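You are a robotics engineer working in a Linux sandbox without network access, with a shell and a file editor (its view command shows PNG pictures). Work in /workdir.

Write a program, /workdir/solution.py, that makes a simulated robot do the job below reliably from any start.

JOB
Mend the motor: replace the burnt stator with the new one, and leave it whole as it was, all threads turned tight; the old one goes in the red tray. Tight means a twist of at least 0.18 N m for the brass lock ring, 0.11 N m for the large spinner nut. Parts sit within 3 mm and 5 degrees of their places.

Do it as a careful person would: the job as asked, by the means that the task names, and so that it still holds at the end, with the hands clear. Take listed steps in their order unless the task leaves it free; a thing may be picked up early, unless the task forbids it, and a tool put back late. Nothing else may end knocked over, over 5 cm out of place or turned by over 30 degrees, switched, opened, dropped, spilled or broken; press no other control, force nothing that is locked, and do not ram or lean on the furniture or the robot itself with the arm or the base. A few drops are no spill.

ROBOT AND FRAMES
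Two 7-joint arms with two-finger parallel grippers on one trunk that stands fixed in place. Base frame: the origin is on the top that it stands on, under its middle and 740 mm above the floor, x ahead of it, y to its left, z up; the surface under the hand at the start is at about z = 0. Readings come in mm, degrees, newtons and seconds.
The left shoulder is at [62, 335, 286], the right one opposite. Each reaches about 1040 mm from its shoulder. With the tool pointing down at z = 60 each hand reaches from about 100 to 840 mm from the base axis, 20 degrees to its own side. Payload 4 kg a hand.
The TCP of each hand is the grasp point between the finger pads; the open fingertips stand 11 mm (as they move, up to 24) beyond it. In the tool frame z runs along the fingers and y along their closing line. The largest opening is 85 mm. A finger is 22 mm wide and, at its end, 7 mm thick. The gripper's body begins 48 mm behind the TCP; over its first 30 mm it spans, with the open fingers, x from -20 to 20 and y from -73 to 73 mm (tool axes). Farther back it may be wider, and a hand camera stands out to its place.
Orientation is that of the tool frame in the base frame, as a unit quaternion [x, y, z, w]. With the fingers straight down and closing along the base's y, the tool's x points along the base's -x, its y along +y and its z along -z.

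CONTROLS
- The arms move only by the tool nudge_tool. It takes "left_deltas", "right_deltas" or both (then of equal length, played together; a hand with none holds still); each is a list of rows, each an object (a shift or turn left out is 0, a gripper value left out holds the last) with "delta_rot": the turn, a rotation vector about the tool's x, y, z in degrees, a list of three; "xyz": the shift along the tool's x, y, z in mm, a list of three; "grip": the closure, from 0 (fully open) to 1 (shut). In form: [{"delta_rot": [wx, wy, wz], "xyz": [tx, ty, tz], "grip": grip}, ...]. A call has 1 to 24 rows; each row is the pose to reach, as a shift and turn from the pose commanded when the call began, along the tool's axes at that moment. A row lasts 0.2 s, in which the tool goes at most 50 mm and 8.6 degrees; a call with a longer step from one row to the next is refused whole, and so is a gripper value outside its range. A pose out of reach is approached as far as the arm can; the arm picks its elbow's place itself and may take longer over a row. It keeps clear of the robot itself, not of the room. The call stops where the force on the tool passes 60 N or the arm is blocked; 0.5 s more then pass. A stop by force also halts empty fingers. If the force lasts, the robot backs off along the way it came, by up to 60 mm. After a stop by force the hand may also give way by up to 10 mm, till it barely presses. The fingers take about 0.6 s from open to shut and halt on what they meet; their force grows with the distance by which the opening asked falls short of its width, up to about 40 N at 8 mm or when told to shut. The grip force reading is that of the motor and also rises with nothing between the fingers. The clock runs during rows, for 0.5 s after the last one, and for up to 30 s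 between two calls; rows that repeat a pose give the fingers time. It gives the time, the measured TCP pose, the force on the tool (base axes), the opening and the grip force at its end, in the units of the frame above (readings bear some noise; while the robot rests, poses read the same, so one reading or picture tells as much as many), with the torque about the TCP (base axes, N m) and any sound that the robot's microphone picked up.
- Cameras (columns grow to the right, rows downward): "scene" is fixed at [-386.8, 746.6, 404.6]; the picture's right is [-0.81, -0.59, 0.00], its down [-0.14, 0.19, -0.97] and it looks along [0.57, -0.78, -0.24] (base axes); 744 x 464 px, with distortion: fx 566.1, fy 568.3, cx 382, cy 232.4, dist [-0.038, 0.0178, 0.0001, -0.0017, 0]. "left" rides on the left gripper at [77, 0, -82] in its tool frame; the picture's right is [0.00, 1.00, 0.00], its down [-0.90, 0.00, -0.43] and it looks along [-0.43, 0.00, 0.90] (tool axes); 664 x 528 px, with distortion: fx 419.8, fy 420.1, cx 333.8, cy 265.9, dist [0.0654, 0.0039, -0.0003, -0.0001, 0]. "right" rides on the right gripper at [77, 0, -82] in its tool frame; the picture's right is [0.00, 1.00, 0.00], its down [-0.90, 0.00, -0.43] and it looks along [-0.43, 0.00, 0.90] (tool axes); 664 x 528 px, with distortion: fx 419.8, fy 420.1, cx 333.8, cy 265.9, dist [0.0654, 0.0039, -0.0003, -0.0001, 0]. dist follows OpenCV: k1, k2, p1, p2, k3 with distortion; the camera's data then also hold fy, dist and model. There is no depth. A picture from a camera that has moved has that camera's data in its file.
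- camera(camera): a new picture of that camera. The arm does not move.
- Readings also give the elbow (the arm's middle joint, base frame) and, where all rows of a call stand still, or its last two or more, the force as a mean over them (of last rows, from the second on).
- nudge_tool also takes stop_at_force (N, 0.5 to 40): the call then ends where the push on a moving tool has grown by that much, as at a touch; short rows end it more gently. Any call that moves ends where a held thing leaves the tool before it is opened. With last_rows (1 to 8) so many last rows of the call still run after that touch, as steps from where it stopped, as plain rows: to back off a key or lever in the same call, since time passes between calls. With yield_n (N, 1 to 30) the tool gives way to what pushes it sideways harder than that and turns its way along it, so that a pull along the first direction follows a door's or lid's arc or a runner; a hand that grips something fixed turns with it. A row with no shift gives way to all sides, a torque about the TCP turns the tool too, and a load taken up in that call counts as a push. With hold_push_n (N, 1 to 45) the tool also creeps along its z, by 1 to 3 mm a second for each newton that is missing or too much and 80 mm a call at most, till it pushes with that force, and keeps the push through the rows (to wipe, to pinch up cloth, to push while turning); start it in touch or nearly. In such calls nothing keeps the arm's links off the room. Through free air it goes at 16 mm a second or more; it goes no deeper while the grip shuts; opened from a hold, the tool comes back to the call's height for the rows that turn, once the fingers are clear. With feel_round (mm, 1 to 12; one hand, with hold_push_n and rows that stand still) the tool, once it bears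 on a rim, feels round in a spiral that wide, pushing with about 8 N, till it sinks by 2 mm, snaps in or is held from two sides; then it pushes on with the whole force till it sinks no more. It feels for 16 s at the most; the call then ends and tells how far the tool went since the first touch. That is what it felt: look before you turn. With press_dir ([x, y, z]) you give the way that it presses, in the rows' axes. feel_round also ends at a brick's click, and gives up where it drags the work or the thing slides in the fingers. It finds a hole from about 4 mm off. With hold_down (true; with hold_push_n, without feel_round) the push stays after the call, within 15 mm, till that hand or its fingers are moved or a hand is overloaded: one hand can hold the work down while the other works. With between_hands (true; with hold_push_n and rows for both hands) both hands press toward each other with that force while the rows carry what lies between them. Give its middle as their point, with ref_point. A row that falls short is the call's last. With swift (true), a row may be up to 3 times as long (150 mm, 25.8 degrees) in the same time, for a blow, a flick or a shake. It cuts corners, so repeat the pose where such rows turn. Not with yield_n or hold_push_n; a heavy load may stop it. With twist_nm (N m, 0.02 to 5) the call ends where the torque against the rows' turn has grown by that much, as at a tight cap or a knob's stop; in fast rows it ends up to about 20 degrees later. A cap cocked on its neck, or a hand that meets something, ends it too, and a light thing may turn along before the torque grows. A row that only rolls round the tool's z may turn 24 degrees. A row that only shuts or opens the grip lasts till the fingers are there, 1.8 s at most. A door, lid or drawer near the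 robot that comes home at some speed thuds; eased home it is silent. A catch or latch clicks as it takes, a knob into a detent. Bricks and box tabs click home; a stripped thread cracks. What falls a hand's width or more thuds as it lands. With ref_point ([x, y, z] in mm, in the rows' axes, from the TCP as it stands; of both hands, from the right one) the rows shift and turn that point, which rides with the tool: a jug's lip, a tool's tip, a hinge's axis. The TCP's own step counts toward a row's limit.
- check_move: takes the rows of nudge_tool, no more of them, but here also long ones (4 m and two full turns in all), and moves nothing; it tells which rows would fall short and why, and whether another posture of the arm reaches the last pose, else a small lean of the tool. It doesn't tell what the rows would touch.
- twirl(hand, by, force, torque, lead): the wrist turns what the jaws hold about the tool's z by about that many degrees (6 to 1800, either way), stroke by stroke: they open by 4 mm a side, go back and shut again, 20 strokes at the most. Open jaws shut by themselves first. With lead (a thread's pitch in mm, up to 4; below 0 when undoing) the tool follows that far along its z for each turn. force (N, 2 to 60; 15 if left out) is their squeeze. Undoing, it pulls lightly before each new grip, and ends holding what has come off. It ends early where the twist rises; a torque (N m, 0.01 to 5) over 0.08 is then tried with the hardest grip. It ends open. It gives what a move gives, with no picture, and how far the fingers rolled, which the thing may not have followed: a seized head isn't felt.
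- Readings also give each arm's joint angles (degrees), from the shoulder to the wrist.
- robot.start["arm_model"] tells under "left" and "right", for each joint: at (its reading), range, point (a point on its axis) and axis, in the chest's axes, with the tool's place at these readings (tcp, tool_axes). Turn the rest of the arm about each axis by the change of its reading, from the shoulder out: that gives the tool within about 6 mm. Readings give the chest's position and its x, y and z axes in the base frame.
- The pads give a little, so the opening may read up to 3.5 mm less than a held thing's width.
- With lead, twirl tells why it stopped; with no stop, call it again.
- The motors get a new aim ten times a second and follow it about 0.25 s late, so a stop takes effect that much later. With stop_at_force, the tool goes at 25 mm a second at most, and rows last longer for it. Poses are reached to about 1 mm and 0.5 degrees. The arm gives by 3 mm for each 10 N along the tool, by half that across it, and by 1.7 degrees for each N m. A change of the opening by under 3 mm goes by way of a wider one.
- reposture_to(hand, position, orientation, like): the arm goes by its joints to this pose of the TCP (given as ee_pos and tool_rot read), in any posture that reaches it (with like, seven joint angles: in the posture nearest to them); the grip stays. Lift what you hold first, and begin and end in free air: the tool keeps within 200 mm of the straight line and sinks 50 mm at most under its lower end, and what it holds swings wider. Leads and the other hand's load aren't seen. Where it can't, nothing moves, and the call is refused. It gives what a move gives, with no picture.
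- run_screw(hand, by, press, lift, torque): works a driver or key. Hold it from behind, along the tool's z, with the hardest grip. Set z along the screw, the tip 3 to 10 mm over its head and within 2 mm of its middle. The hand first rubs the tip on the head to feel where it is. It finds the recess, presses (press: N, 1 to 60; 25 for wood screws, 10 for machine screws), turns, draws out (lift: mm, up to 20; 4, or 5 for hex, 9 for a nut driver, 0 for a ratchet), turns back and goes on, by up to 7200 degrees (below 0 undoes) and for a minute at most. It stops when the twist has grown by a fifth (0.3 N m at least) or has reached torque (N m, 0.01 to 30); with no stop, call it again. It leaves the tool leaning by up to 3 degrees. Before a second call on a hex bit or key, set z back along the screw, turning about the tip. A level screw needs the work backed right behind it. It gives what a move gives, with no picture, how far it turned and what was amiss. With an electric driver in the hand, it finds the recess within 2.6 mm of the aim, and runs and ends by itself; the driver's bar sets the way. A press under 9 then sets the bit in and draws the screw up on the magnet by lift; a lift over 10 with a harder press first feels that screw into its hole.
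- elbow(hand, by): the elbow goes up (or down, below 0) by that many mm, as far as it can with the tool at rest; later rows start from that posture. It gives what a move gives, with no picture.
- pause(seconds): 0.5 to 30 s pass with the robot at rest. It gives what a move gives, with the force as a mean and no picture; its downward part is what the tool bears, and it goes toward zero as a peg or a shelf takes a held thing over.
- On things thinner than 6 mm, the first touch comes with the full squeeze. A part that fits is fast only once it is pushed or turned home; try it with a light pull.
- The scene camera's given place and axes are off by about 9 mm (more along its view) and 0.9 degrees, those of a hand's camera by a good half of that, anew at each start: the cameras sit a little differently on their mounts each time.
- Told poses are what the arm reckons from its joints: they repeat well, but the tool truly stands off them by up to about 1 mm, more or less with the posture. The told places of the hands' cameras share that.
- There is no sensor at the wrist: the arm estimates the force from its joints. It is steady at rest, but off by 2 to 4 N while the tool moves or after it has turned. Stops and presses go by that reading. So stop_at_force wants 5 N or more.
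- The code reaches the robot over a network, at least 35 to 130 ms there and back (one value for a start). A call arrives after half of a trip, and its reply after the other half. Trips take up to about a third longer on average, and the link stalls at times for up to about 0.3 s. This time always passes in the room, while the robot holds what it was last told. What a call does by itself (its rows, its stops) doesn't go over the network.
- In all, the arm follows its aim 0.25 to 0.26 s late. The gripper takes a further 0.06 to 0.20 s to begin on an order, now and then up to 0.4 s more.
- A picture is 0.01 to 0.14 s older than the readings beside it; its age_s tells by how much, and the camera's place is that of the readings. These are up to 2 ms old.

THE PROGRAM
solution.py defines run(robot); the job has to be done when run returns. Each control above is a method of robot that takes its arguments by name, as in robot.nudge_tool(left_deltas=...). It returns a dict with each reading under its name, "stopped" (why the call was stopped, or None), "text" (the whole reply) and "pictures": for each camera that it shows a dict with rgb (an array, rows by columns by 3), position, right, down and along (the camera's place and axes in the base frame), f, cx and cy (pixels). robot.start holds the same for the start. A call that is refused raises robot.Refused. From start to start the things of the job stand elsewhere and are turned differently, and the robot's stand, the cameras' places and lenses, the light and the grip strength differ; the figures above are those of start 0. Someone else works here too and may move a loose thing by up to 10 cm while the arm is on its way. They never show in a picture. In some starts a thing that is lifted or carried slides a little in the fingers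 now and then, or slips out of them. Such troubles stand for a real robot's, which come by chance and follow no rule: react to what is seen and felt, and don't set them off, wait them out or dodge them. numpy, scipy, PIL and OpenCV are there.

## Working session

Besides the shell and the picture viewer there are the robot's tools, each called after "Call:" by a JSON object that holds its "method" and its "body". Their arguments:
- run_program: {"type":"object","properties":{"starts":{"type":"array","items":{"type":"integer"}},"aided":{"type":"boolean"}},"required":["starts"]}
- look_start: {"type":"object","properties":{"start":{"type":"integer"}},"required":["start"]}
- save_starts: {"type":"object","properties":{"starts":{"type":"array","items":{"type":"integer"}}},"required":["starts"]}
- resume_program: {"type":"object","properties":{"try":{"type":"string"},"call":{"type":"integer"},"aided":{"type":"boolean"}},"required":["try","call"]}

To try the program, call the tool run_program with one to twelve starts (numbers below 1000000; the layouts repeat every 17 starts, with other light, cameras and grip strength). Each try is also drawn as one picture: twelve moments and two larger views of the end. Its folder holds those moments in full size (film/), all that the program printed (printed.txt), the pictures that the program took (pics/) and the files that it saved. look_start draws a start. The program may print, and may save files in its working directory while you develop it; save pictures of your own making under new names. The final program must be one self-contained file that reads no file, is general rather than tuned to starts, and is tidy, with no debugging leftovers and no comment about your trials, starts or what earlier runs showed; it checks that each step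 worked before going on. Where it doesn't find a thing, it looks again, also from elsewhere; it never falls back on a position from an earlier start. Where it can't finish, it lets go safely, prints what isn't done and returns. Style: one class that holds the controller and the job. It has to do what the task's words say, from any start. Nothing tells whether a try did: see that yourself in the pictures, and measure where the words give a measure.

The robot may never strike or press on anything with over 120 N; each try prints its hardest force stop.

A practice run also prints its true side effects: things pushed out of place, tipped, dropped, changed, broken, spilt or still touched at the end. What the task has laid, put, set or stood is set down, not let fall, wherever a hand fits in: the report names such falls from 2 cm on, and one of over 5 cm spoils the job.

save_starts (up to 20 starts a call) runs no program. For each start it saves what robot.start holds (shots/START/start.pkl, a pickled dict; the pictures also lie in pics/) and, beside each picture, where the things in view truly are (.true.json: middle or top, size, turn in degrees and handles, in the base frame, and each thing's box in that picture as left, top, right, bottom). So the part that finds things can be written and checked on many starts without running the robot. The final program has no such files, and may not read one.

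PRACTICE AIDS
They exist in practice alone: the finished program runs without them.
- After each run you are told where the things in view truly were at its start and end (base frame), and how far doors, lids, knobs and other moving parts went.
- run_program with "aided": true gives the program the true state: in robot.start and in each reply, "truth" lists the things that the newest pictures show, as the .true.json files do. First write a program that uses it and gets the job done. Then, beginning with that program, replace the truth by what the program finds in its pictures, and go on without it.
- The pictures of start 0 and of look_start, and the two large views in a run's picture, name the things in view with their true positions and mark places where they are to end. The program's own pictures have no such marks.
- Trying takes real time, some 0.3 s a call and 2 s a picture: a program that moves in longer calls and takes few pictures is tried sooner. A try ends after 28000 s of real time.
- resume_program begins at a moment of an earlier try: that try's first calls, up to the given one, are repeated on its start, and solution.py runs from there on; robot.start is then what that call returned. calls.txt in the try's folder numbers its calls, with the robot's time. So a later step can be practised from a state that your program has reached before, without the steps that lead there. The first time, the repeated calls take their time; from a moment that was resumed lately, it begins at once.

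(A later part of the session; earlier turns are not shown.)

```bash
cd /workdir; ls; ls dev; wc -l dev/main.py; sed -n 1,330p dev/main.py
```

```text
dev
pics
runs
shots
solution.py
start0
cal.pkl
cover.py
e1.py
e2.py
e3.py
e4.py
e5.py
e6.py
e7.py
ed.py
geo.py
kin.py
lib.py
main.py
main_v1.py
main_v2.py
mc.py
odd.py
off.py
replay.py
rim.sh
seg.sh
sheet.py
sim.py
slips.py
sum.sh
t1.py
t10.py
t11.py
t12.py
t13.py
t14.py
t15.py
t16.py
t2.py
t3.py
t4.py
t5.py
t6.py
t7.py
t8.py
t9.py
wrap.py
1185 dev/main.py
"""Mend the motor: swap the burnt stator for the new one and build the motor up again.

The left hand does the work. The rotor (bell, propeller, washer and spinner nut) comes off
as one piece; then follow the lock ring, the spacer collar and the stator.

Lengths are mm and angles degrees, in the base frame. A pose is (x, y, z, heading, tilt): the
TCP, the direction in which the hand camera stands out, and the lean of the fingers toward it.
"""
from contextlib import suppress
from itertools import product
from types import SimpleNamespace as Record

import cv2
import numpy as np
from scipy import ndimage
from scipy.optimize import least_squares
from scipy.spatial.transform import Rotation

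UP = np.array([0.0, 0.0, 1.0])
RAISE = np.array([0.0, 0.0, 1.0, 0.0, 0.0])
ROLL = np.array([0.0, 0.0, 0.0, 1.0, 0.0])

FULL_GAP = 85.0
PAD_HALF_WIDTH = 11.0
CAMERA_MOUNT = np.array([77.0, 0.0, -82.0])
WRIST_BEHIND_TCP = 309.0
FOREARM = 314.0
UPPER_ARM = 421.0

SCREWS = np.array([[42.0, 57.0, 10.5], [42.0, -57.0, 10.5], [-42.0, -57.0, 10.5], [-42.0, 57.0, 10.5]])
PLATE_HALF = (50.0, 65.0)
PLATE_TOP = 10.0
POST_TOP = 73.0
THREAD_PITCH = 1.0
THREAD_TURNS = 3
RING_TIGHT = 0.18
NUT_TIGHT = 0.11
NUT_FLATS = 7.5
BLADE_LENGTH = 100.0
BLADE_LEVEL = 49.0
ROTOR_GRIPS = (0, 15, -15, 30, -30, 180, 165, -165, 150, -150)
TRAY_HALF = (65.0, 50.0)
TRAY_FLOOR = 4.0
TRAY_RIM = 28.0
LEAFLET_HALF_WIDTH = 210.0
LEAFLET_DEPTH = 193.0
LEAFLET_TOP = np.array([153.0, 0.0, 265.0])

MAP_CORNER = np.array([-250.0, -550.0])
MAP_CELL = 2.0
MAP_SHAPE = (525, 625)
MARGINS = np.array([2, 4, 6, 10, 14, 20, 28, 36])
CEILING = 480.0
LOOK_HEIGHT = 85.0
CARRY_HEIGHT = 22.0
SURVEY = [(350, 380, 380, -80, 15), (290, 110, 380, -90, 15), (160, -100, 380, -90, 15)]
SECOND_SURVEY = [(300, -200, 380, 0, 15), (140, -100, 380, 60, 15), (300, 60, 380, 0, 15), (380, 330, 380, 60, 15)]


class MotorMender:
    """The controller and the job."""

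    def __init__(self, robot):
        self.robot = robot
        self.reply = robot.start
        chest = np.array(robot.start['chest position'])
        self.shoulders = {hand: chest + model['point'][0] * (1 - UP)
                          for hand, model in robot.start['arm_model'].items() if hand in ('left', 'right')}
        self.hand = 'left'
        self.at = None
        self.gap = FULL_GAP
        self.held = self.grasp = self.seen_in_hand = None
        self.heard = ''
        self.mount_error = np.zeros(6)
        self.white = np.ones(3)
        self.random = np.random.default_rng(0)
        self.cells = np.dstack([*(np.indices(MAP_SHAPE) * MAP_CELL + MAP_CORNER[:, None, None]), np.zeros(MAP_SHAPE)])
        self.bare = np.zeros(MAP_SHAPE, bool)
        self.wall = np.inf
        self.motor = self.leaflet = self.tray = None
        self.first_yaw = self.rotor_grip = None
        self.rotor = self.part('rotor', radius=24.5, height=82, seat=37, grip=24,
                               face=40, edges=(24.5,), roundness=0.3, tint='red', band=(20, 24))
        self.ring = self.part('lock ring', radius=13, height=9, seat=63, grip=1,
                              face=9, edges=(7.2, 13), roundness=0.4, tint='brass', band=(8, 12))
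        self.collar = self.part('collar', radius=12.5, height=6, seat=57, grip=1,
                                face=6, edges=(7.5, 12.5), roundness=0.53, tint='pale', band=(8, 12))
        self.burnt = self.part('burnt stator', radius=20, height=18, seat=39, grip=2,
                               face=18, edges=(7, 10.5, 19), roundness=0.42, tint='dark', band=(11, 18))
        self.fresh = self.part('new stator', radius=20, height=18, seat=39, grip=2,
                               face=18, edges=(7, 10.5, 17.7), roundness=0.35, tint='copper', band=(11, 17))
        self.parts = [self.rotor, self.ring, self.collar, self.burnt, self.fresh]

    @staticmethod
    def part(name, **measures):
        """A round part. Heights count from its foot: grip for the fingertips, face for the face that is
        seen. That face has round edges, which must show at least so much roundness, and a tinted band.
        seat is the foot's level on the post."""
        return Record(name=name, foot=None, yaw=0.0, mounted=False, on_rim=False, fittings=0, **measures)

    # ---------------------------------------------------------------- geometry

    @staticmethod
    def frame(pose):
        """The tool's orientation at one pose or at many."""
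        pose = np.asarray(pose, float)
        return Rotation.from_euler('ZY', pose[..., 3:5] + [-180, 180], degrees=True)

    @staticmethod
    def turned(points, yaw):
        """Points turned about the vertical."""
        x, y, z = np.moveaxis(np.asarray(points, float), -1, 0)
        c, s = np.cos(np.radians(yaw)), np.sin(np.radians(yaw))
        return np.stack(np.broadcast_arrays(c * x - s * y, s * x + c * y, z), -1)

    @staticmethod
    def wrapped(angle, period=360):
        return (angle + period / 2) % period - period / 2

    @staticmethod
    def span(vectors):
        """Horizontal length."""
        return np.hypot(vectors[..., 0], vectors[..., 1])

    @staticmethod
    def fingertip(gap):
        """How far the fingertips stand beyond the TCP at this opening."""
        return np.sqrt(57.15 ** 2 - (gap / 2 - 5.6) ** 2) - 32.9

    def bearing(self, point):
        """The direction of a point from the working arm's shoulder."""
        away = np.asarray(point)[..., :3] - self.shoulders[self.hand]
        return np.degrees(np.arctan2(away[..., 1], away[..., 0]))

    def local(self, thing, points):
        return self.turned(points - thing.centre, -thing.yaw)

    def over(self, thing, points, half):
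        """Whether points lie over a rectangle round a thing's centre."""
        return (np.abs(self.local(thing, points)[..., :2]) < half).all(-1)

    def grounded(self, point):
        """The place under a point where a loose part would rest."""
        level = 0.0
        if self.over(self.motor, point, PLATE_HALF):
            level = PLATE_TOP
        elif self.tray and self.over(self.tray, point, TRAY_HALF):
            level = TRAY_FLOOR
        return np.array([point[0], point[1], level])

    # ---------------------------------------------------------------- arm control

    def reading(self, name):
        return np.array(self.reply[f'{self.hand}_{name}'], float)

    def measured(self):
        """The pose that the arm reports, with its heading counted from the arm's own direction."""
        position = self.reading('ee_pos')
        axes = Rotation.from_quat(self.reading('tool_rot')).as_matrix()
        heading = np.degrees(np.arctan2(axes[0, 1], -axes[1, 1]))
        near = self.bearing(position) if self.at is None else self.at[3]
        return np.r_[position, near + self.wrapped(heading - near), np.degrees(np.arctan2(axes[2, 0], -axes[2, 2]))]

    def sync(self):
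        """Take the measured pose as the one that the next rows count from."""
        self.at = self.measured()
        self.axes = Rotation.from_quat(self.reading('tool_rot'))

    def nudge(self, poses, **options):
        """Play one row for each pose; tell whether all were reached."""
        back = self.axes.inv()
        rows = [{'xyz': back.apply(pose[:3] - self.at[:3]).tolist(),
                 'delta_rot': (back * self.frame(pose)).as_rotvec(degrees=True).tolist(),
                 'grip': float(1 - self.gap / FULL_GAP)} for pose in poses]
        self.reply = self.robot.nudge_tool(**{f'{self.hand}_deltas': rows}, **options)
        self.heard += ''.join(line for line in self.reply['text'].splitlines() if line.startswith('heard'))
        if self.reply['stopped'] and 'stop_at_force' in options:
            self.at = np.r_[poses[-1][:2], self.reading('ee_pos')[2], poses[-1][3:]]
            return False
        if self.reply['stopped'] or 'out of reach' in self.reply['text']:
            self.at = poses[len(poses) // 2]
            self.sync()
            return False
        self.at, self.axes = np.array(poses[-1]), self.frame(poses[-1])
        return True

    def move(self, path, step=25.0, swing=7.0, **options):
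        """Go to a pose, or through several, in rows of at most step mm and swing degrees."""
        path = np.vstack([self.at, path])
        legs = np.diff(path, axis=0)
        rows = np.maximum(np.linalg.norm(legs[:, :3], axis=1) / step, np.linalg.norm(legs[:, 3:], axis=1) / swing)
        rows = np.r_[0, np.cumsum(rows + 1e-6)]
        marks = np.r_[np.linspace(0, rows[-1], int(rows[-1]) + 2)[1:], rows[-1]]
        poses = np.stack([np.interp(marks, rows, column) for column in path.T], 1)
        return all(self.nudge(chunk, **options) for chunk in np.array_split(poses, (len(poses) + 23) // 24))

    def trim(self):
        """In free air, draw the pose that the rows count from a little toward the measured one."""
        error = (self.axes.inv() * Rotation.from_quat(self.reading('tool_rot'))).as_rotvec()
        self.axes = self.axes * Rotation.from_rotvec(0.3 * error)
        self.at = self.at + 0.3 * (self.measured() - self.at)

    def set_gap(self, gap):
        if gap != self.gap:
            self.gap = gap
            self.nudge([self.at])

    def feel(self, level, force):
        """Go straight up or down toward a level until something really resists; tell whether it was reached."""
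        goal = self.at + RAISE * (level - self.at[2])
        while True:
            before = self.at[2]
            if self.move(goal, step=2.5, stop_at_force=force):
                return True
            if abs(self.at[2] - level) > abs(before - level) - 1:
                return False

    def reposture(self, hand, pose):
        """Draw a hand up and back, then bring its arm to a pose with the elbow upright."""
        self.hand, self.at, self.gap = hand, None, FULL_GAP
        self.sync()
        self.move(self.at + RAISE * max(0, pose[2] - self.at[2]))
        self.move(np.r_[min(self.at[0], 380), self.at[1:]])
        turn = self.bearing(pose)
        self.reply = self.robot.reposture_to(
            hand=hand, position=[float(value) for value in pose[:3]], orientation=self.frame(pose).as_quat().tolist(),
            like=[float(-turn), 5.0, 0.0, 85.0, 0.0, 90.0, float(turn - pose[3])])
        self.at = None
        self.sync()
        if np.linalg.norm(self.at[:3] - pose[:3]) > 20:
            raise RuntimeError(f'the {hand} arm did not reach its starting posture')

    # ---------------------------------------------------------------- keeping clear

    @staticmethod
    def disc(radius):
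        return cv2.getStructuringElement(cv2.MORPH_ELLIPSE, (2 * int(radius / MAP_CELL) + 1,) * 2)

    def relief(self, skip=()):
        """Height maps of everything that the hand must not touch, widened by each of MARGINS."""
        cells, tall = self.cells, 2000.0
        x, y = cells[..., 0], cells[..., 1]
        shapes = [(x > self.wall, tall),
                  (self.span(cells) < 51, 76.0),
                  ((np.abs(y) < 20) & (x < 15), 110 + (15 - x) * 4)]
        if 'bracket' not in skip:
            shapes.append(((np.abs(y) < 25) & (x < 80), 113.0))
        for shoulder, back in product(self.shoulders.values(), (0, 16)):
            shapes.append((self.span(cells - shoulder + [back, 0, 0]) < 49, tall))
        if self.leaflet:
            deep, wide, _ = np.moveaxis(self.local(self.leaflet, cells), -1, 0)
            shapes.append(((np.abs(wide) < LEAFLET_HALF_WIDTH + 3) & (deep > -2) & (deep < LEAFLET_DEPTH),
                           np.minimum(deep / LEAFLET_TOP[0], 1) * LEAFLET_TOP[2] + 8))
        if self.tray:
            walls = self.over(self.tray, cells, TRAY_HALF) & ~self.over(self.tray, cells, np.subtract(TRAY_HALF, 6))
            shapes.append((walls, TRAY_RIM + 2))
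        if self.motor:
            shapes.append((self.over(self.motor, cells, PLATE_HALF), PLATE_TOP))
            if 'post' not in skip:
                away = self.span(cells - self.motor.centre)
                shapes += [(away < 25, 22.0), (away < 8, POST_TOP)]
        for part in self.parts:
            if part.foot is None or part is self.held or part.name in skip or (part.mounted and 'post' in skip):
                continue
            shapes.append((self.span(cells - part.foot) < part.radius, part.foot[2] + part.height))
            if part is self.rotor:
                blades = self.over(Record(centre=part.foot, yaw=part.yaw), cells, (BLADE_LENGTH + 2, 12))
                shapes.append((blades, part.foot[2] + BLADE_LEVEL + 6))
        height = np.zeros(MAP_SHAPE, np.float32)
        for inside, top in shapes:
            np.maximum(height, top, out=height, where=inside, casting='unsafe')
        maps = []
        for more in np.diff(MARGINS, prepend=0):
            height = cv2.dilate(height, self.disc(more))
            maps.append(height)
        return np.stack(maps)

    def hand_points(self, gap):
        """Points on the underside of the gripper, its camera and the wrist, in the tool frame."""
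        tip, half = self.fingertip(gap), gap / 2
        finger = [(11, half, tip), (11, half + 8, tip), (12, half + 15, tip - 18), (13, half + 23, tip - 32),
                  (20, half + 8, tip - 38), (14, half + 31, tip - 44), (16, max(half + 31, 64), -58)]
        points = [(x * wide, side * y, z) for (wide, y, z), x, side in product(finger, (-1, 0, 1), (-1, 1))]
        points += [(x, y, -62) for x, y in product(range(-30, 31, 15), range(-42, 43, 14))]
        points += [(x, y, -68) for x, y in product(range(48, 105, 14), range(-24, 25, 12))]
        points += [(x, y, -145) for x, y in product((30, 55, 80), (-47, 47))]
        rings = ((40, -84, 20), (47, -135, 20), (47, -220, 30), (47, -WRIST_BEHIND_TCP, 30))
        return np.vstack([points, *(self.turned([radius, 0, z], np.arange(0, 360, step)) for radius, z, step in rings)])

    def load_points(self):
        """Points on the underside of the held part, in the tool frame."""
        part = self.held
        points = [np.zeros((1, 3)), self.turned([part.radius, 0, 0], np.arange(0, 360, 30)),
                  self.turned([part.radius / 2, 0, 0], np.arange(0, 360, 60))]
        if part is self.rotor:
            blades = list(product(np.linspace(-BLADE_LENGTH, BLADE_LENGTH, 21), (-8, 8), [BLADE_LEVEL - 5]))
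            points.append(self.turned(blades, part.yaw))
        return self.frame(self.grasp).inv().apply(np.vstack(points) + part.foot + UP - self.grasp[:3])

    def body(self, gap=None):
        """The hand as it is, or opened to a gap, with what it holds."""
        if self.held is None:
            return self.hand_points(gap or self.gap)
        return np.vstack([self.hand_points(gap or 2 * self.held.radius), self.load_points()])

    def lowest(self, poses, body, maps, levels):
        """For each pose, the lowest TCP height at which the body clears the map of the given level."""
        points = body.astype(np.float32) @ self.frame(poses).as_matrix().astype(np.float32).transpose(0, 2, 1)
        i, j = (np.clip((points[..., k] + (poses[:, k, None] - MAP_CORNER[k])) / MAP_CELL + 0.5,
                        0, MAP_SHAPE[k] - 1).astype(int) for k in (0, 1))
        return (maps[np.reshape(levels, (-1, 1)), i, j] - points[..., 2]).max(1)

    def reachable(self, poses):
        """Whether the elbow and the wrist's roll stay within their ranges, the wrist bent
        the same way as always, and the forearm ahead of the mast."""
        fingers = self.frame(poses).apply(UP)
        wrist = poses[:, :3] - fingers * WRIST_BEHIND_TCP
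        arm, bearing = wrist - self.shoulders[self.hand], self.bearing(wrist)
        stretch = np.linalg.norm(arm, axis=1)
        bend = ((stretch ** 2 + FOREARM ** 2 - UPPER_ARM ** 2) / (2 * FOREARM) - (fingers * arm).sum(1)) / stretch
        return ((stretch > 258) & (stretch < 710) & (self.span(arm) > 170) & (np.abs(poses[:, 3] - bearing) < 155)
                & (bend > 0.1) & ((bearing > wrist[:, 1] / 30 - 96) | (wrist[:, 1] > 90)))

    def slack(self, poses, body, skip=()):
        """The widest of MARGINS that the body keeps at each pose; 0 where it touches or can't get there."""
        maps = self.relief(skip)
        slack = np.zeros(len(poses))
        free = np.flatnonzero(self.reachable(poses))
        for level, margin in enumerate(MARGINS):
            if len(free):
```

```bash
cd /workdir; sed -n 330,760p dev/main.py
```

```text
            if len(free):
                free = free[self.lowest(poses[free], body, maps, level) <= poses[free, 2]]
                slack[free] = margin
        return slack

    def best_pose(self, poses, body, purpose, skip=(), enough=14, cost=0.0):
        """Of these poses, a roomy and upright one that is near the present heading."""
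        slack = self.slack(poses, body, skip)
        if not slack.any():
            raise RuntimeError(f'there is no room to {purpose}')
        cost = (cost + 0.3 * np.abs(poses[:, 4]) + 0.004 * np.abs(poses[:, 3] - self.at[3])
                + 0.005 * np.abs(poses[:, 3] - self.bearing(poses)) - np.minimum(slack, enough))
        return poses[np.argmin(np.where(slack > 0, cost, np.inf))]

    def route(self, goal):
        """A short, low and free path from here to a pose."""
        maps, body, start = self.relief(), self.body(), self.at

        def paths(bends, count):
            along = np.linspace(0, 1, count)[:, None]
            along = along - 0.1 * np.sin(2 * np.pi * along)
            poses = start + (goal - start) * along + np.sin(np.pi * along * [1, 2]) @ bends
            lengths = np.linalg.norm(np.diff(poses, axis=1)[..., [0, 1, 3, 4]], axis=2)
            gone = np.pad(np.cumsum(lengths, 1), ((0, 0), (1, 0)))
            margin = np.minimum(2 + 0.25 * np.minimum(gone, gone[:, -1:] - gone), 14)
            levels = np.searchsorted(MARGINS, margin, 'right') - 1
            floor = self.lowest(poses.reshape(-1, 5), body, maps, levels).reshape(margin.shape)
            squeeze = np.zeros(margin.shape)
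            while (narrow := (floor > CEILING) & (levels > 0)).any():
                levels[narrow] -= 1
                squeeze[narrow] += 1
                floor[narrow] = self.lowest(poses[narrow], body, maps, levels[narrow])
            floor = np.maximum(floor + 0.7 * margin, min(start[2], goal[2]) if self.held else poses[..., 2])
            floor[:, [0, -1]] = np.maximum(floor[:, [0, -1]], [start[2], goal[2]])
            blocked = floor > CEILING
            floor = np.minimum(np.maximum.accumulate(floor, 1), np.maximum.accumulate(floor[:, ::-1], 1)[:, ::-1])
            poses[..., 2] = np.minimum(floor[:, None] - 1.5 * np.abs(gone[:, None] - gone[..., None]), CEILING).max(2)
            blocked[:, 1:-1] |= ~self.reachable(poses.reshape(-1, 5)).reshape(margin.shape)[:, 1:-1]
            effort = 1 + poses[..., 2] / 150 + squeeze ** 2
            return poses, (lengths * effort[:, 1:]).sum(1) + 3 * floor.max(1) + 2000 * blocked.sum(1)

        best = np.zeros((2, 5))
        for count in (28, 56, 84):
            for spread in (1.0, 0.5, 0.2):
                bends = best + self.random.normal(size=(100, 2, 5)) * [[120, 120, 0, 50, 4], [50, 50, 0, 25, 4]] * spread
                bends[..., 4] *= bool(abs(start[4]) + abs(goal[4]) > 2)
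                bends[0] = best
                best = bends[np.argmin(paths(bends, count)[1])]
            path = paths(best[None], 200)[0][0]
            if path[:, 2].max() < CEILING:
                return np.vstack([path, goal])
        raise RuntimeError('there is no free way for the hand')

    def raise_elbow(self, limit):
        """Stand the elbow up again if it has swung out sideways by more than a limit."""
        side = self.turned(self.reading('elbow') - self.shoulders[self.hand], -self.bearing(self.at))[1]
        if abs(side) > limit:
            self.reply = self.robot.elbow(hand=self.hand, by=300)

    def travel(self, goal):
        """Bring the hand to a pose in free air; tell whether it got there with its load."""
        goal, loaded = np.array(goal, float), self.held is not None
        for _ in range(3):
            distance = np.linalg.norm((goal - self.at) * (1 - RAISE))
            legs = int(distance / 220 + abs(goal[4] - self.at[4]) / 15) + 1
            for leg in np.array_split(self.route(goal), legs) if distance > 4 else [goal]:
                arrived = self.move(leg, step=18 if loaded else 28)
                if loaded and not self.holding():
                    return False
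                if not arrived:
                    break
                self.raise_elbow(140)
            else:
                self.trim()
                return True
            self.move(np.r_[self.at[:4], self.at[4] / 2] + RAISE * 30)
            self.raise_elbow(50)
        raise RuntimeError('the arm was stopped on its way')

    # ---------------------------------------------------------------- seeing

    def look(self):
        """A picture from the working hand, tied to the pose that the arm reports."""
        picture = self.robot.camera(camera=self.hand)['pictures'][self.hand]
        tool = Rotation.from_quat(self.reading('tool_rot'))
        return Record(picture=picture, tool=tool, gap=float(self.reading('finger_gap')),
                      position=self.reading('ee_pos') + tool.apply(CAMERA_MOUNT),
                      axes=np.array([picture['right'], picture['down'], picture['along']]).T)

    def project(self, view, points):
        """The pixels of points, and whether they are in the picture and clear of the fingers."""
        lens = view.picture
        rays = points - (view.position + view.axes @ self.mount_error[:3])
        seen = rays @ (view.axes @ Rotation.from_rotvec(self.mount_error[3:], degrees=True).as_matrix())
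        x, y = (seen[..., k] / np.maximum(seen[..., 2], 1) for k in (0, 1))
        k1, k2, p1, p2, k3 = lens.get('dist', np.zeros(5))
        r2 = np.minimum(x * x + y * y, 2)
        bulge = 1 + r2 * (k1 + r2 * (k2 + r2 * k3))
        u = lens['cx'] + lens['f'] * (x * bulge + 2 * p1 * x * y + p2 * (r2 + 2 * x * x))
        v = lens['cy'] + lens.get('fy', lens['f']) * (y * bulge + p1 * (r2 + 2 * y * y) + 2 * p2 * x * y)
        rows, columns = lens['rgb'].shape[:2]
        back, side, ahead = np.moveaxis(rays @ view.tool.as_matrix() * [-1, 1, 1], -1, 0)
        hidden = ((ahead * 62 < back * (84 + self.fingertip(view.gap)))
                  & (np.abs(side * 80 + back * self.mount_error[0]) > back * view.gap / 2))
        return np.stack([u, v], -1), (r2 < 2) & (u > 0) & (u < columns - 1) & (v > 0) & (v < rows - 1) & ~hidden

    def colours(self, view, points):
        """The balanced colours that a picture shows at a grid of points, and which of them it shows."""
        pixels, seen = self.project(view, points)
        image = (view.picture['rgb'] / self.white).astype(np.float32)
        pixels = np.clip(pixels, -1, 4000).astype(np.float32)
        return cv2.remap(image, pixels, None, cv2.INTER_LINEAR, borderMode=cv2.BORDER_REPLICATE), seen

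    @staticmethod
    def patch(centre, half, cell):
        """A level square grid of points."""
        steps = np.arange(-round(half / cell), round(half / cell) + 1) * cell
        return centre + np.dstack([*np.meshgrid(steps, steps, indexing='ij'), np.zeros((len(steps),) * 2)])

    @staticmethod
    def peak(score, points):
        """The place and the value of a score's highest point."""
        i, j = np.unravel_index(np.argmax(score), score.shape)
        near = np.s_[max(i - 2, 0):i + 3, max(j - 2, 0):j + 3]
        weights = np.maximum(score[near] - np.median(score[near]), 0) + 1e-9
        return np.tensordot(weights, points[near], 2) / weights.sum(), float(score[i, j])

    @staticmethod
    def tinted(image, tint, cell=MAP_CELL):
        """Where an image has one of the colours of the job's things."""
        hue, saturation, value = cv2.split(cv2.cvtColor(cv2.GaussianBlur(image, (0, 0), 0.8), cv2.COLOR_RGB2HSV))
        if tint in ('pale', 'dark'):
            size = 2 * int((20 if tint == 'pale' else 36) / cell) + 1
            around = cv2.medianBlur(np.clip(value, 0, 255).astype(np.uint8), min(size, 255))
            return (value > 1.12 * around) & (saturation < 0.3) if tint == 'pale' else value < np.maximum(0.7 * around, 42)
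        low, high = {'red': (-25, 13), 'copper': (13, 34), 'brass': (33, 62)}[tint]
        return ((hue - low) % 360 < high - low) & (saturation > 0.42) & (value > 35)

    @staticmethod
    def bench_coloured(image, seen):
        """Where the seen part of an image has its commonest colour, which is the bench's."""
        shade = np.log(cv2.GaussianBlur(image, (0, 0), 1.5) + 5)
        chroma = shade - shade.mean(2, keepdims=True)
        bench = np.median(chroma[seen & (shade.mean(2) < np.log(100))], axis=0)
        return seen & (np.linalg.norm(chroma - bench, axis=2) < 0.65 * np.linalg.norm(bench))

    @staticmethod
    def rectangles(mask):
        """The middle, length, width and direction of each patch in a mask of the map."""
        outlines, _ = cv2.findContours(mask.T.astype(np.uint8, order='C'), cv2.RETR_EXTERNAL, cv2.CHAIN_APPROX_SIMPLE)
        for middle, sides, yaw in map(cv2.minAreaRect, outlines):
            yield (np.r_[MAP_CORNER + np.multiply(middle, MAP_CELL), 0], max(sides) * MAP_CELL, min(sides) * MAP_CELL,
                   yaw + 90 * (sides[1] > sides[0]))

    def spot(self, view, part, foot, reach):
        """Where a picture shows a part's foot within reach of a place, or None."""
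        cell = 0.3 if reach < 30 else 1.0
        points = self.patch(foot + UP * part.face, reach + part.radius + 18, cell)
        image, seen = self.colours(view, points)
        offsets = self.patch(np.zeros(3), part.radius + 14, cell)
        radius, angle = self.span(offsets), np.arctan2(offsets[..., 1], offsets[..., 0])

        def mean(field, weights, factor=1.0):
            return cv2.filter2D(field.astype(np.float32), -1, (weights * factor / weights.sum()).astype(np.float32))

        smooth = cv2.GaussianBlur(np.log(image + 12), (0, 0), max(0.4 / cell, 0.7))
        dx, dy = np.gradient(smooth, cell, axis=(0, 1))
        power = (dx * dx + dy * dy).sum(2) + 1e-9
        weight = 1 / (power + 0.12 * np.sqrt(power))
        rims = sum(np.exp(-0.5 * ((radius - edge) / (0.7 * cell)) ** 2) / edge for edge in part.edges)
        roundness = (mean((dx * dx - dy * dy).sum(2) * weight, rims, np.cos(2 * angle))
                     + mean((2 * dx * dy).sum(2) * weight, rims, np.sin(2 * angle)))
        tint = self.tinted(image, part.tint, cell)
        band = (radius > part.band[0]) & (radius < part.band[1])
        colour = mean(tint, band) - mean(tint & seen, np.abs(radius - part.radius - 10) < 4)
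        likely = (roundness == ndimage.maximum_filter(roundness, int(3 / cell) | 1)) & (self.span(points - foot) <= reach)
        if part is not self.held:
            likely &= mean(seen, band) > 0.7
            if foot[2] >= part.seat:
                likely &= (colour > 0.3) | (roundness > 0.53)
            else:
                likely &= (colour > 0.3) & (roundness > part.roundness) & (self.span(points - self.motor.centre) > 25)
        place, score = self.peak(roundness * ndimage.maximum_filter(likely, 5), points)
        return place - UP * part.face if score > 0.15 else None

    def propeller_yaw(self, view):
        """The direction of the blades that is nearest to the one last known."""
        yaws = self.rotor.yaw + np.arange(-90.0, 90.0)
        along = np.r_[-90:-32:3, 33:91:3]
        shades, seen = [], True
        for side in (-13, -3, 3, 13):
            line = np.stack(np.broadcast_arrays(along, side, BLADE_LEVEL), 1)
            image, shown = self.colours(view, self.rotor.foot + self.turned(line, yaws[:, None]))
            shades.append(np.log(image[..., [0, 2]].mean(2) + 12))
            seen = seen & shown
        ridge = np.clip(np.minimum(shades[1] - shades[0], shades[2] - shades[3]), 0, 0.3) * seen
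        score = ndimage.gaussian_filter1d(ridge.sum(1), 2, mode='wrap')
        return yaws[np.argmax(score)] if score.max() > 0.5 else None

    def screw_map(self, view, centre, half, cell):
        """How much each point round a place looks like a screw head of the motor's plate."""
        points = self.patch(centre, half + 6, cell)
        image, seen = self.colours(view, points)
        template = np.clip((self.span(self.patch(np.zeros(3), 6, cell)) - 4) / 0.8 + 0.5, 0, 1).astype(np.float32)
        match = cv2.matchTemplate(image.mean(2), template, cv2.TM_CCOEFF_NORMED)
        return np.pad(match, len(template) // 2) * ndimage.minimum_filter(seen, len(template)), points

    def find_motor(self, views):
        """The red bell that has the plate's four screws round it."""
        best, found = 2.0, None
        for view in views:
            level = np.r_[view.position[:2], self.rotor.seat + self.rotor.face]
            points = self.patch(level, 360, MAP_CELL)
            image, seen = self.colours(view, points)
            red = ndimage.gaussian_filter((self.tinted(image, 'red') & seen).astype(float), 8)
            for bell in points[(red == ndimage.maximum_filter(red, 25)) & (red > 0.08) & (red < 0.6)]:
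                match, grid = self.screw_map(view, np.r_[bell[:2], SCREWS[0, 2]], 100, 1.0)
                match = ndimage.gaussian_filter(ndimage.maximum_filter(match, 5), 1)
                for yaw in range(-90, 90, 2):
                    shifts = np.round(self.turned(SCREWS, yaw)[:, :2]).astype(int)
                    votes = sum(np.roll(match, -shift, (0, 1)) ** 2 for shift in shifts)
                    centre, score = self.peak(votes * (self.span(grid - bell) < 25), grid)
                    if score > best:
                        best, found = score, Record(centre=centre * (1 - UP), yaw=yaw)
        return found

    def find_leaflet(self, views):
        """The middle of the leaflet's foot and the way it leans, from its bright outline."""
        across, slope = np.array([0.0, 1.0, 0.0]), LEAFLET_TOP / np.linalg.norm(LEAFLET_TOP)
        edges = [(across * wide, slope) for wide in np.linspace(-190, 190, 10)]
        edges += [(across * side * LEAFLET_HALF_WIDTH + slope * high, -across * side)
                  for side, high in product((-1, 1), np.linspace(20, 200, 5))]
        edges += [(across * side * LEAFLET_HALF_WIDTH + [deep, 0, 0], -across * side)
                  for side, deep in product((-1, 1), np.linspace(30, 170, 3))]
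        outline, inward = np.array(edges).transpose(1, 0, 2)
        best = np.array([[330.0, 0.0, 0.0]])
        for step, counts, keep in ((16, (13, 25, 9), 60), (5.3, (2, 2, 2), 20), (1.5, (2, 2, 2), 1)):
            axes = [np.arange(-count, count + 1) * step * scale for count, scale in zip(counts, (1, 1, 0.3))]
            guesses = (best[:, None] + np.array(list(product(*axes)))).reshape(-1, 3)
            total = 0
            for view in views:
                (inner, seen_in), (outer, seen_out) = (
                    self.colours(view, guesses[:, None] * (1 - UP) + self.turned(outline + inward * shift, guesses[:, 2:]))
                    for shift in (0.8 * step + 2, -0.8 * step - 2))
                contrast = np.log((inner.min(2) + 12) / (outer.min(2) + 12))
                total = total + np.clip(contrast, -0.7, 0.7) * (seen_in & seen_out)
            foot, sides = total[:, :10].sum(1), total[:, 10:].sum(1)
            order = np.argsort(-np.maximum(foot, 0) * sides)[:keep]
            best = guesses[order]
        return Record(centre=best[0] * (1 - UP), yaw=best[0, 2]) if min(foot[order], sides[order]) > 2.5 else None

    def find_tray(self, views):
        """The red rectangle of the tray's size."""
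        best, found = 16.0, None
        for view in views:
            image, seen = self.colours(view, self.cells + UP * (TRAY_RIM - 2))
            for middle, length, width, yaw in self.rectangles(self.tinted(image, 'red') & seen):
                misfit = max(abs(length - 2 * TRAY_HALF[0]), abs(width - 2 * TRAY_HALF[1]))
                if misfit < best:
                    best, found = misfit, Record(centre=middle, yaw=yaw)
        return found

    def tray_stands(self, view):
        """Whether, ahead of the held part, a picture shows the tray's red where it was and none beside it."""
        points = self.patch(self.tray.centre + UP * (TRAY_RIM - 2), 130, MAP_CELL)
        image, seen = self.colours(view, points)
        red = self.tinted(image, 'red')
        seen &= self.turned(points - self.at[:3], -self.at[3])[..., 0] > 8
        inside = seen & self.over(self.tray, points, np.subtract(TRAY_HALF, 6))
        outside = seen & ~self.over(self.tray, points, np.add(TRAY_HALF, 10))
        return (red & inside).sum() > 0.85 * inside.sum() and (red & outside).sum() < 0.08 * inside.sum()

    def find_loose(self, views, part):
        """A part that lies anywhere in these pictures."""
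        for view in views:
            rough = self.spot(view, part, view.position * (1 - UP), 0.75 * view.position[2] + 40)
            foot = None if rough is None else self.spot(view, part, self.grounded(rough), 10)
            if foot is not None:
                return foot
        return None

    def find_askew(self, views, part, near):
        """A part that has fallen near a place and leans or stands on its rim: a patch as long
        as the part is wide, which stands out from its ground in most of the pictures."""
        ground = self.relief()[3]
        votes = np.zeros(MAP_SHAPE)
        for view in views:
            image, seen = self.colours(view, self.cells + UP * part.radius)
            odd = np.where(self.bare & (ground == 0), ~self.bench_coloured(image, seen), self.tinted(image, part.tint))
            votes += (odd - 0.7) * (seen & (self.span(self.cells - view.position) < 0.7 * view.position[2]))
        patches = ((votes > 0.5) & (ground <= PLATE_TOP)).astype(np.uint8)
        best, found = part.radius + 8, None
        for middle, length, width, yaw in self.rectangles(cv2.morphologyEx(patches, cv2.MORPH_CLOSE, self.disc(4))):
            misfit = abs(length - 2 * part.radius) + abs(width - part.height) / 3 + self.span(middle - near) / 20
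            if misfit < best:
                best, found, part.yaw = misfit, self.grounded(middle), yaw
        return found

    def map_bench(self, views):
        """Mark where some picture shows the bare bench, which ends at a wall."""
        for view in views:
            self.bare |= self.bench_coloured(*self.colours(view, self.cells))
        self.wall = self.cells[self.bare][:, 0].max() + 10

    def calibrate(self, views):
        """Fit the camera's seat on the hand and the motor's place to the screws seen in these pictures."""
        sightings = []
        for view, screw in product(views, SCREWS):
            place, score = self.peak(*self.screw_map(view, self.motor.centre + self.turned(screw, self.motor.yaw), 18, 0.3))
            if score > 0.85:
                sightings.append((view, screw, self.project(view, place)[0]))

        def misfit(values):
            self.mount_error, self.motor = values[:6], Record(centre=np.r_[values[6:8], 0], yaw=values[8])
            errors = [self.project(view, self.motor.centre + self.turned(screw, self.motor.yaw))[0] - pixel
                      for view, screw, pixel in sightings]
            return np.concatenate([values[:3] / 15, values[3:6] / 1.5, *errors])

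        if len(sightings) < 3:
            raise RuntimeError("the screws of the motor's plate were not seen")
        values = np.r_[self.mount_error, self.motor.centre[:2], self.motor.yaw]
        for loss in ('soft_l1', 'cauchy'):
            values = least_squares(misfit, values, loss=loss).x
        return int((np.linalg.norm(misfit(values)[6:].reshape(-1, 2), axis=1) < 1).sum())

    def look_from(self, pose):
        self.travel(pose)
        return self.look()

    def look_down(self, point, height, heading=None):
        """Look at a place from about this far above it, from a side where the hand has room."""
        headings = self.bearing(point) + np.arange(-150, 151, 10)
        poses = np.array([np.r_[point + UP * (height + more) + self.turned([-back, 0, 0], turn), turn, 0]
                          for more, back, turn in product((0, 40, 90, 160, 240), (0, 50, 100), headings)])
        wanted = self.at[3] if heading is None else heading
        cost = 0.1 * np.linalg.norm(poses[:, :3] - point - UP * height, axis=1) + 0.1 * np.abs(poses[:, 3] - wanted)
        return self.look_from(self.best_pose(poses, self.body(), 'look', cost=cost))

    def survey(self):
        """Find the things of the job, and measure the motor's axis and the camera's seat."""
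        self.reposture('right', (150, -650, 400, -100, 0))
        self.reposture('left', (350, 280, 400, -80, 0))
        views = []
        for poses in (SURVEY, SECOND_SURVEY):
            views += [self.look_from(pose) for pose in poses]
            self.motor, self.leaflet, self.tray = self.find_motor(views), self.find_leaflet(views), self.find_tray(views)
            missing = [name for name in ('motor', 'leaflet', 'tray') if not getattr(self, name)]
            if not missing:
                break
        else:
            raise RuntimeError(f'the {missing[0]} was not found')
        self.calibrate(views)
        self.note_mounted(self.rotor)
        close = []
        for turn, height in ((0, 240), (-70, 170), (10, 160), (100, 170)):
            close.append(self.look_down(self.motor.centre, height, self.bearing(self.motor.centre) + turn))
            agreeing = self.calibrate(views + close)
        if agreeing < 10:
            raise RuntimeError("the motor's axis could not be measured")
        plate = self.motor.centre + self.turned([[(x, y, PLATE_TOP) for y in range(-44, 45, 4)] for x in (-46, 46)], self.motor.yaw)
        samples = [self.colours(view, plate) for view in close]
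        self.white = np.median(np.vstack([image[seen] for image, seen in samples]), axis=0) / [100, 100, 105]
        self.leaflet = self.find_leaflet(views + close[:1]) or self.leaflet
        self.tray = self.find_tray(views) or self.tray
        self.map_bench(views)
        for part in (self.burnt, self.collar, self.ring, self.rotor):
            self.note_mounted(part)
        self.rotor.yaw = self.first_yaw = next((yaw for yaw in map(self.propeller_yaw, close) if yaw is not None), None)
        if self.first_yaw is None:
            raise RuntimeError('the propeller was not seen')
        self.fresh.foot = self.find_loose(close[:1] + views[::-1], self.fresh)
        if self.fresh.foot is None:
            self.search(self.fresh, self.motor.centre - [0, 120, 0])

    def note_mounted(self, part):
        part.foot, part.mounted = self.motor.centre + UP * part.seat, True

    def views_round(self, near, height):
        """One new picture after another: first of a place from three sides, then of the whole bench."""
        near = near * (1 - UP)
        self.move(self.at + RAISE * max(0, 150 - self.at[2]))
        if not self.holding():
            self.set_gap(FULL_GAP)
        for more, turn in ((0, 0), (0, 90), (80, -80)):
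            yield self.look_down(near, height + more, self.bearing(near) + turn)
        for pose in SURVEY[::-1] + SECOND_SURVEY[::-1]:
            yield self.look_from(pose)

    def search(self, part, near, off_post=False):
        """Find a part that is not where it was: it may have fallen on the post, lie anywhere or stand on its rim."""
        part.foot, part.mounted, part.on_rim = None, False, False
        seat, views = self.motor.centre + UP * part.seat, []
        off_post = off_post or self.span(near - seat) > 20
        for view in self.views_round(near, 200):
            part.foot = self.find_loose([view], part)
            if part.foot is None and not off_post and self.spot(view, part, seat, 3) is not None:
                self.note_mounted(part)
            if part.foot is not None:
                if part is self.rotor:
                    part.yaw = self.propeller_yaw(view) or part.yaw
                return
            views.append(view)
        if part is not self.rotor:
            part.foot, part.on_rim = self.find_askew(views, part, near), True
        if part.foot is None:
            raise RuntimeError(f'the {part.name} was not found')

    def search_tray(self):
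        for view in self.views_round(self.tray.centre, 240):
            if tray := self.find_tray([view]):
                self.tray = tray
                return
        raise RuntimeError('the red tray was not found again')

    # ---------------------------------------------------------------- handling

    @staticmethod
    def opening(part):
        return 2 * part.radius + 14

    def grips(self, part):
        return abs(self.reading('finger_gap') + 1 - (part.height if part.on_rim else 2 * part.radius)) < 4

    def holding(self):
        """Whether the held part is still gripped as it was. If it has slipped and the fingers
        have caught it by another place, it is lowered until it rests before they open."""
        part = self.held
        if part and not self.grips(part):
            self.held, part.foot, part.mounted = None, None, False
            if self.reading('finger_gap') > 3:
                self.feel(self.fingertip(0) + 1, 7)
```

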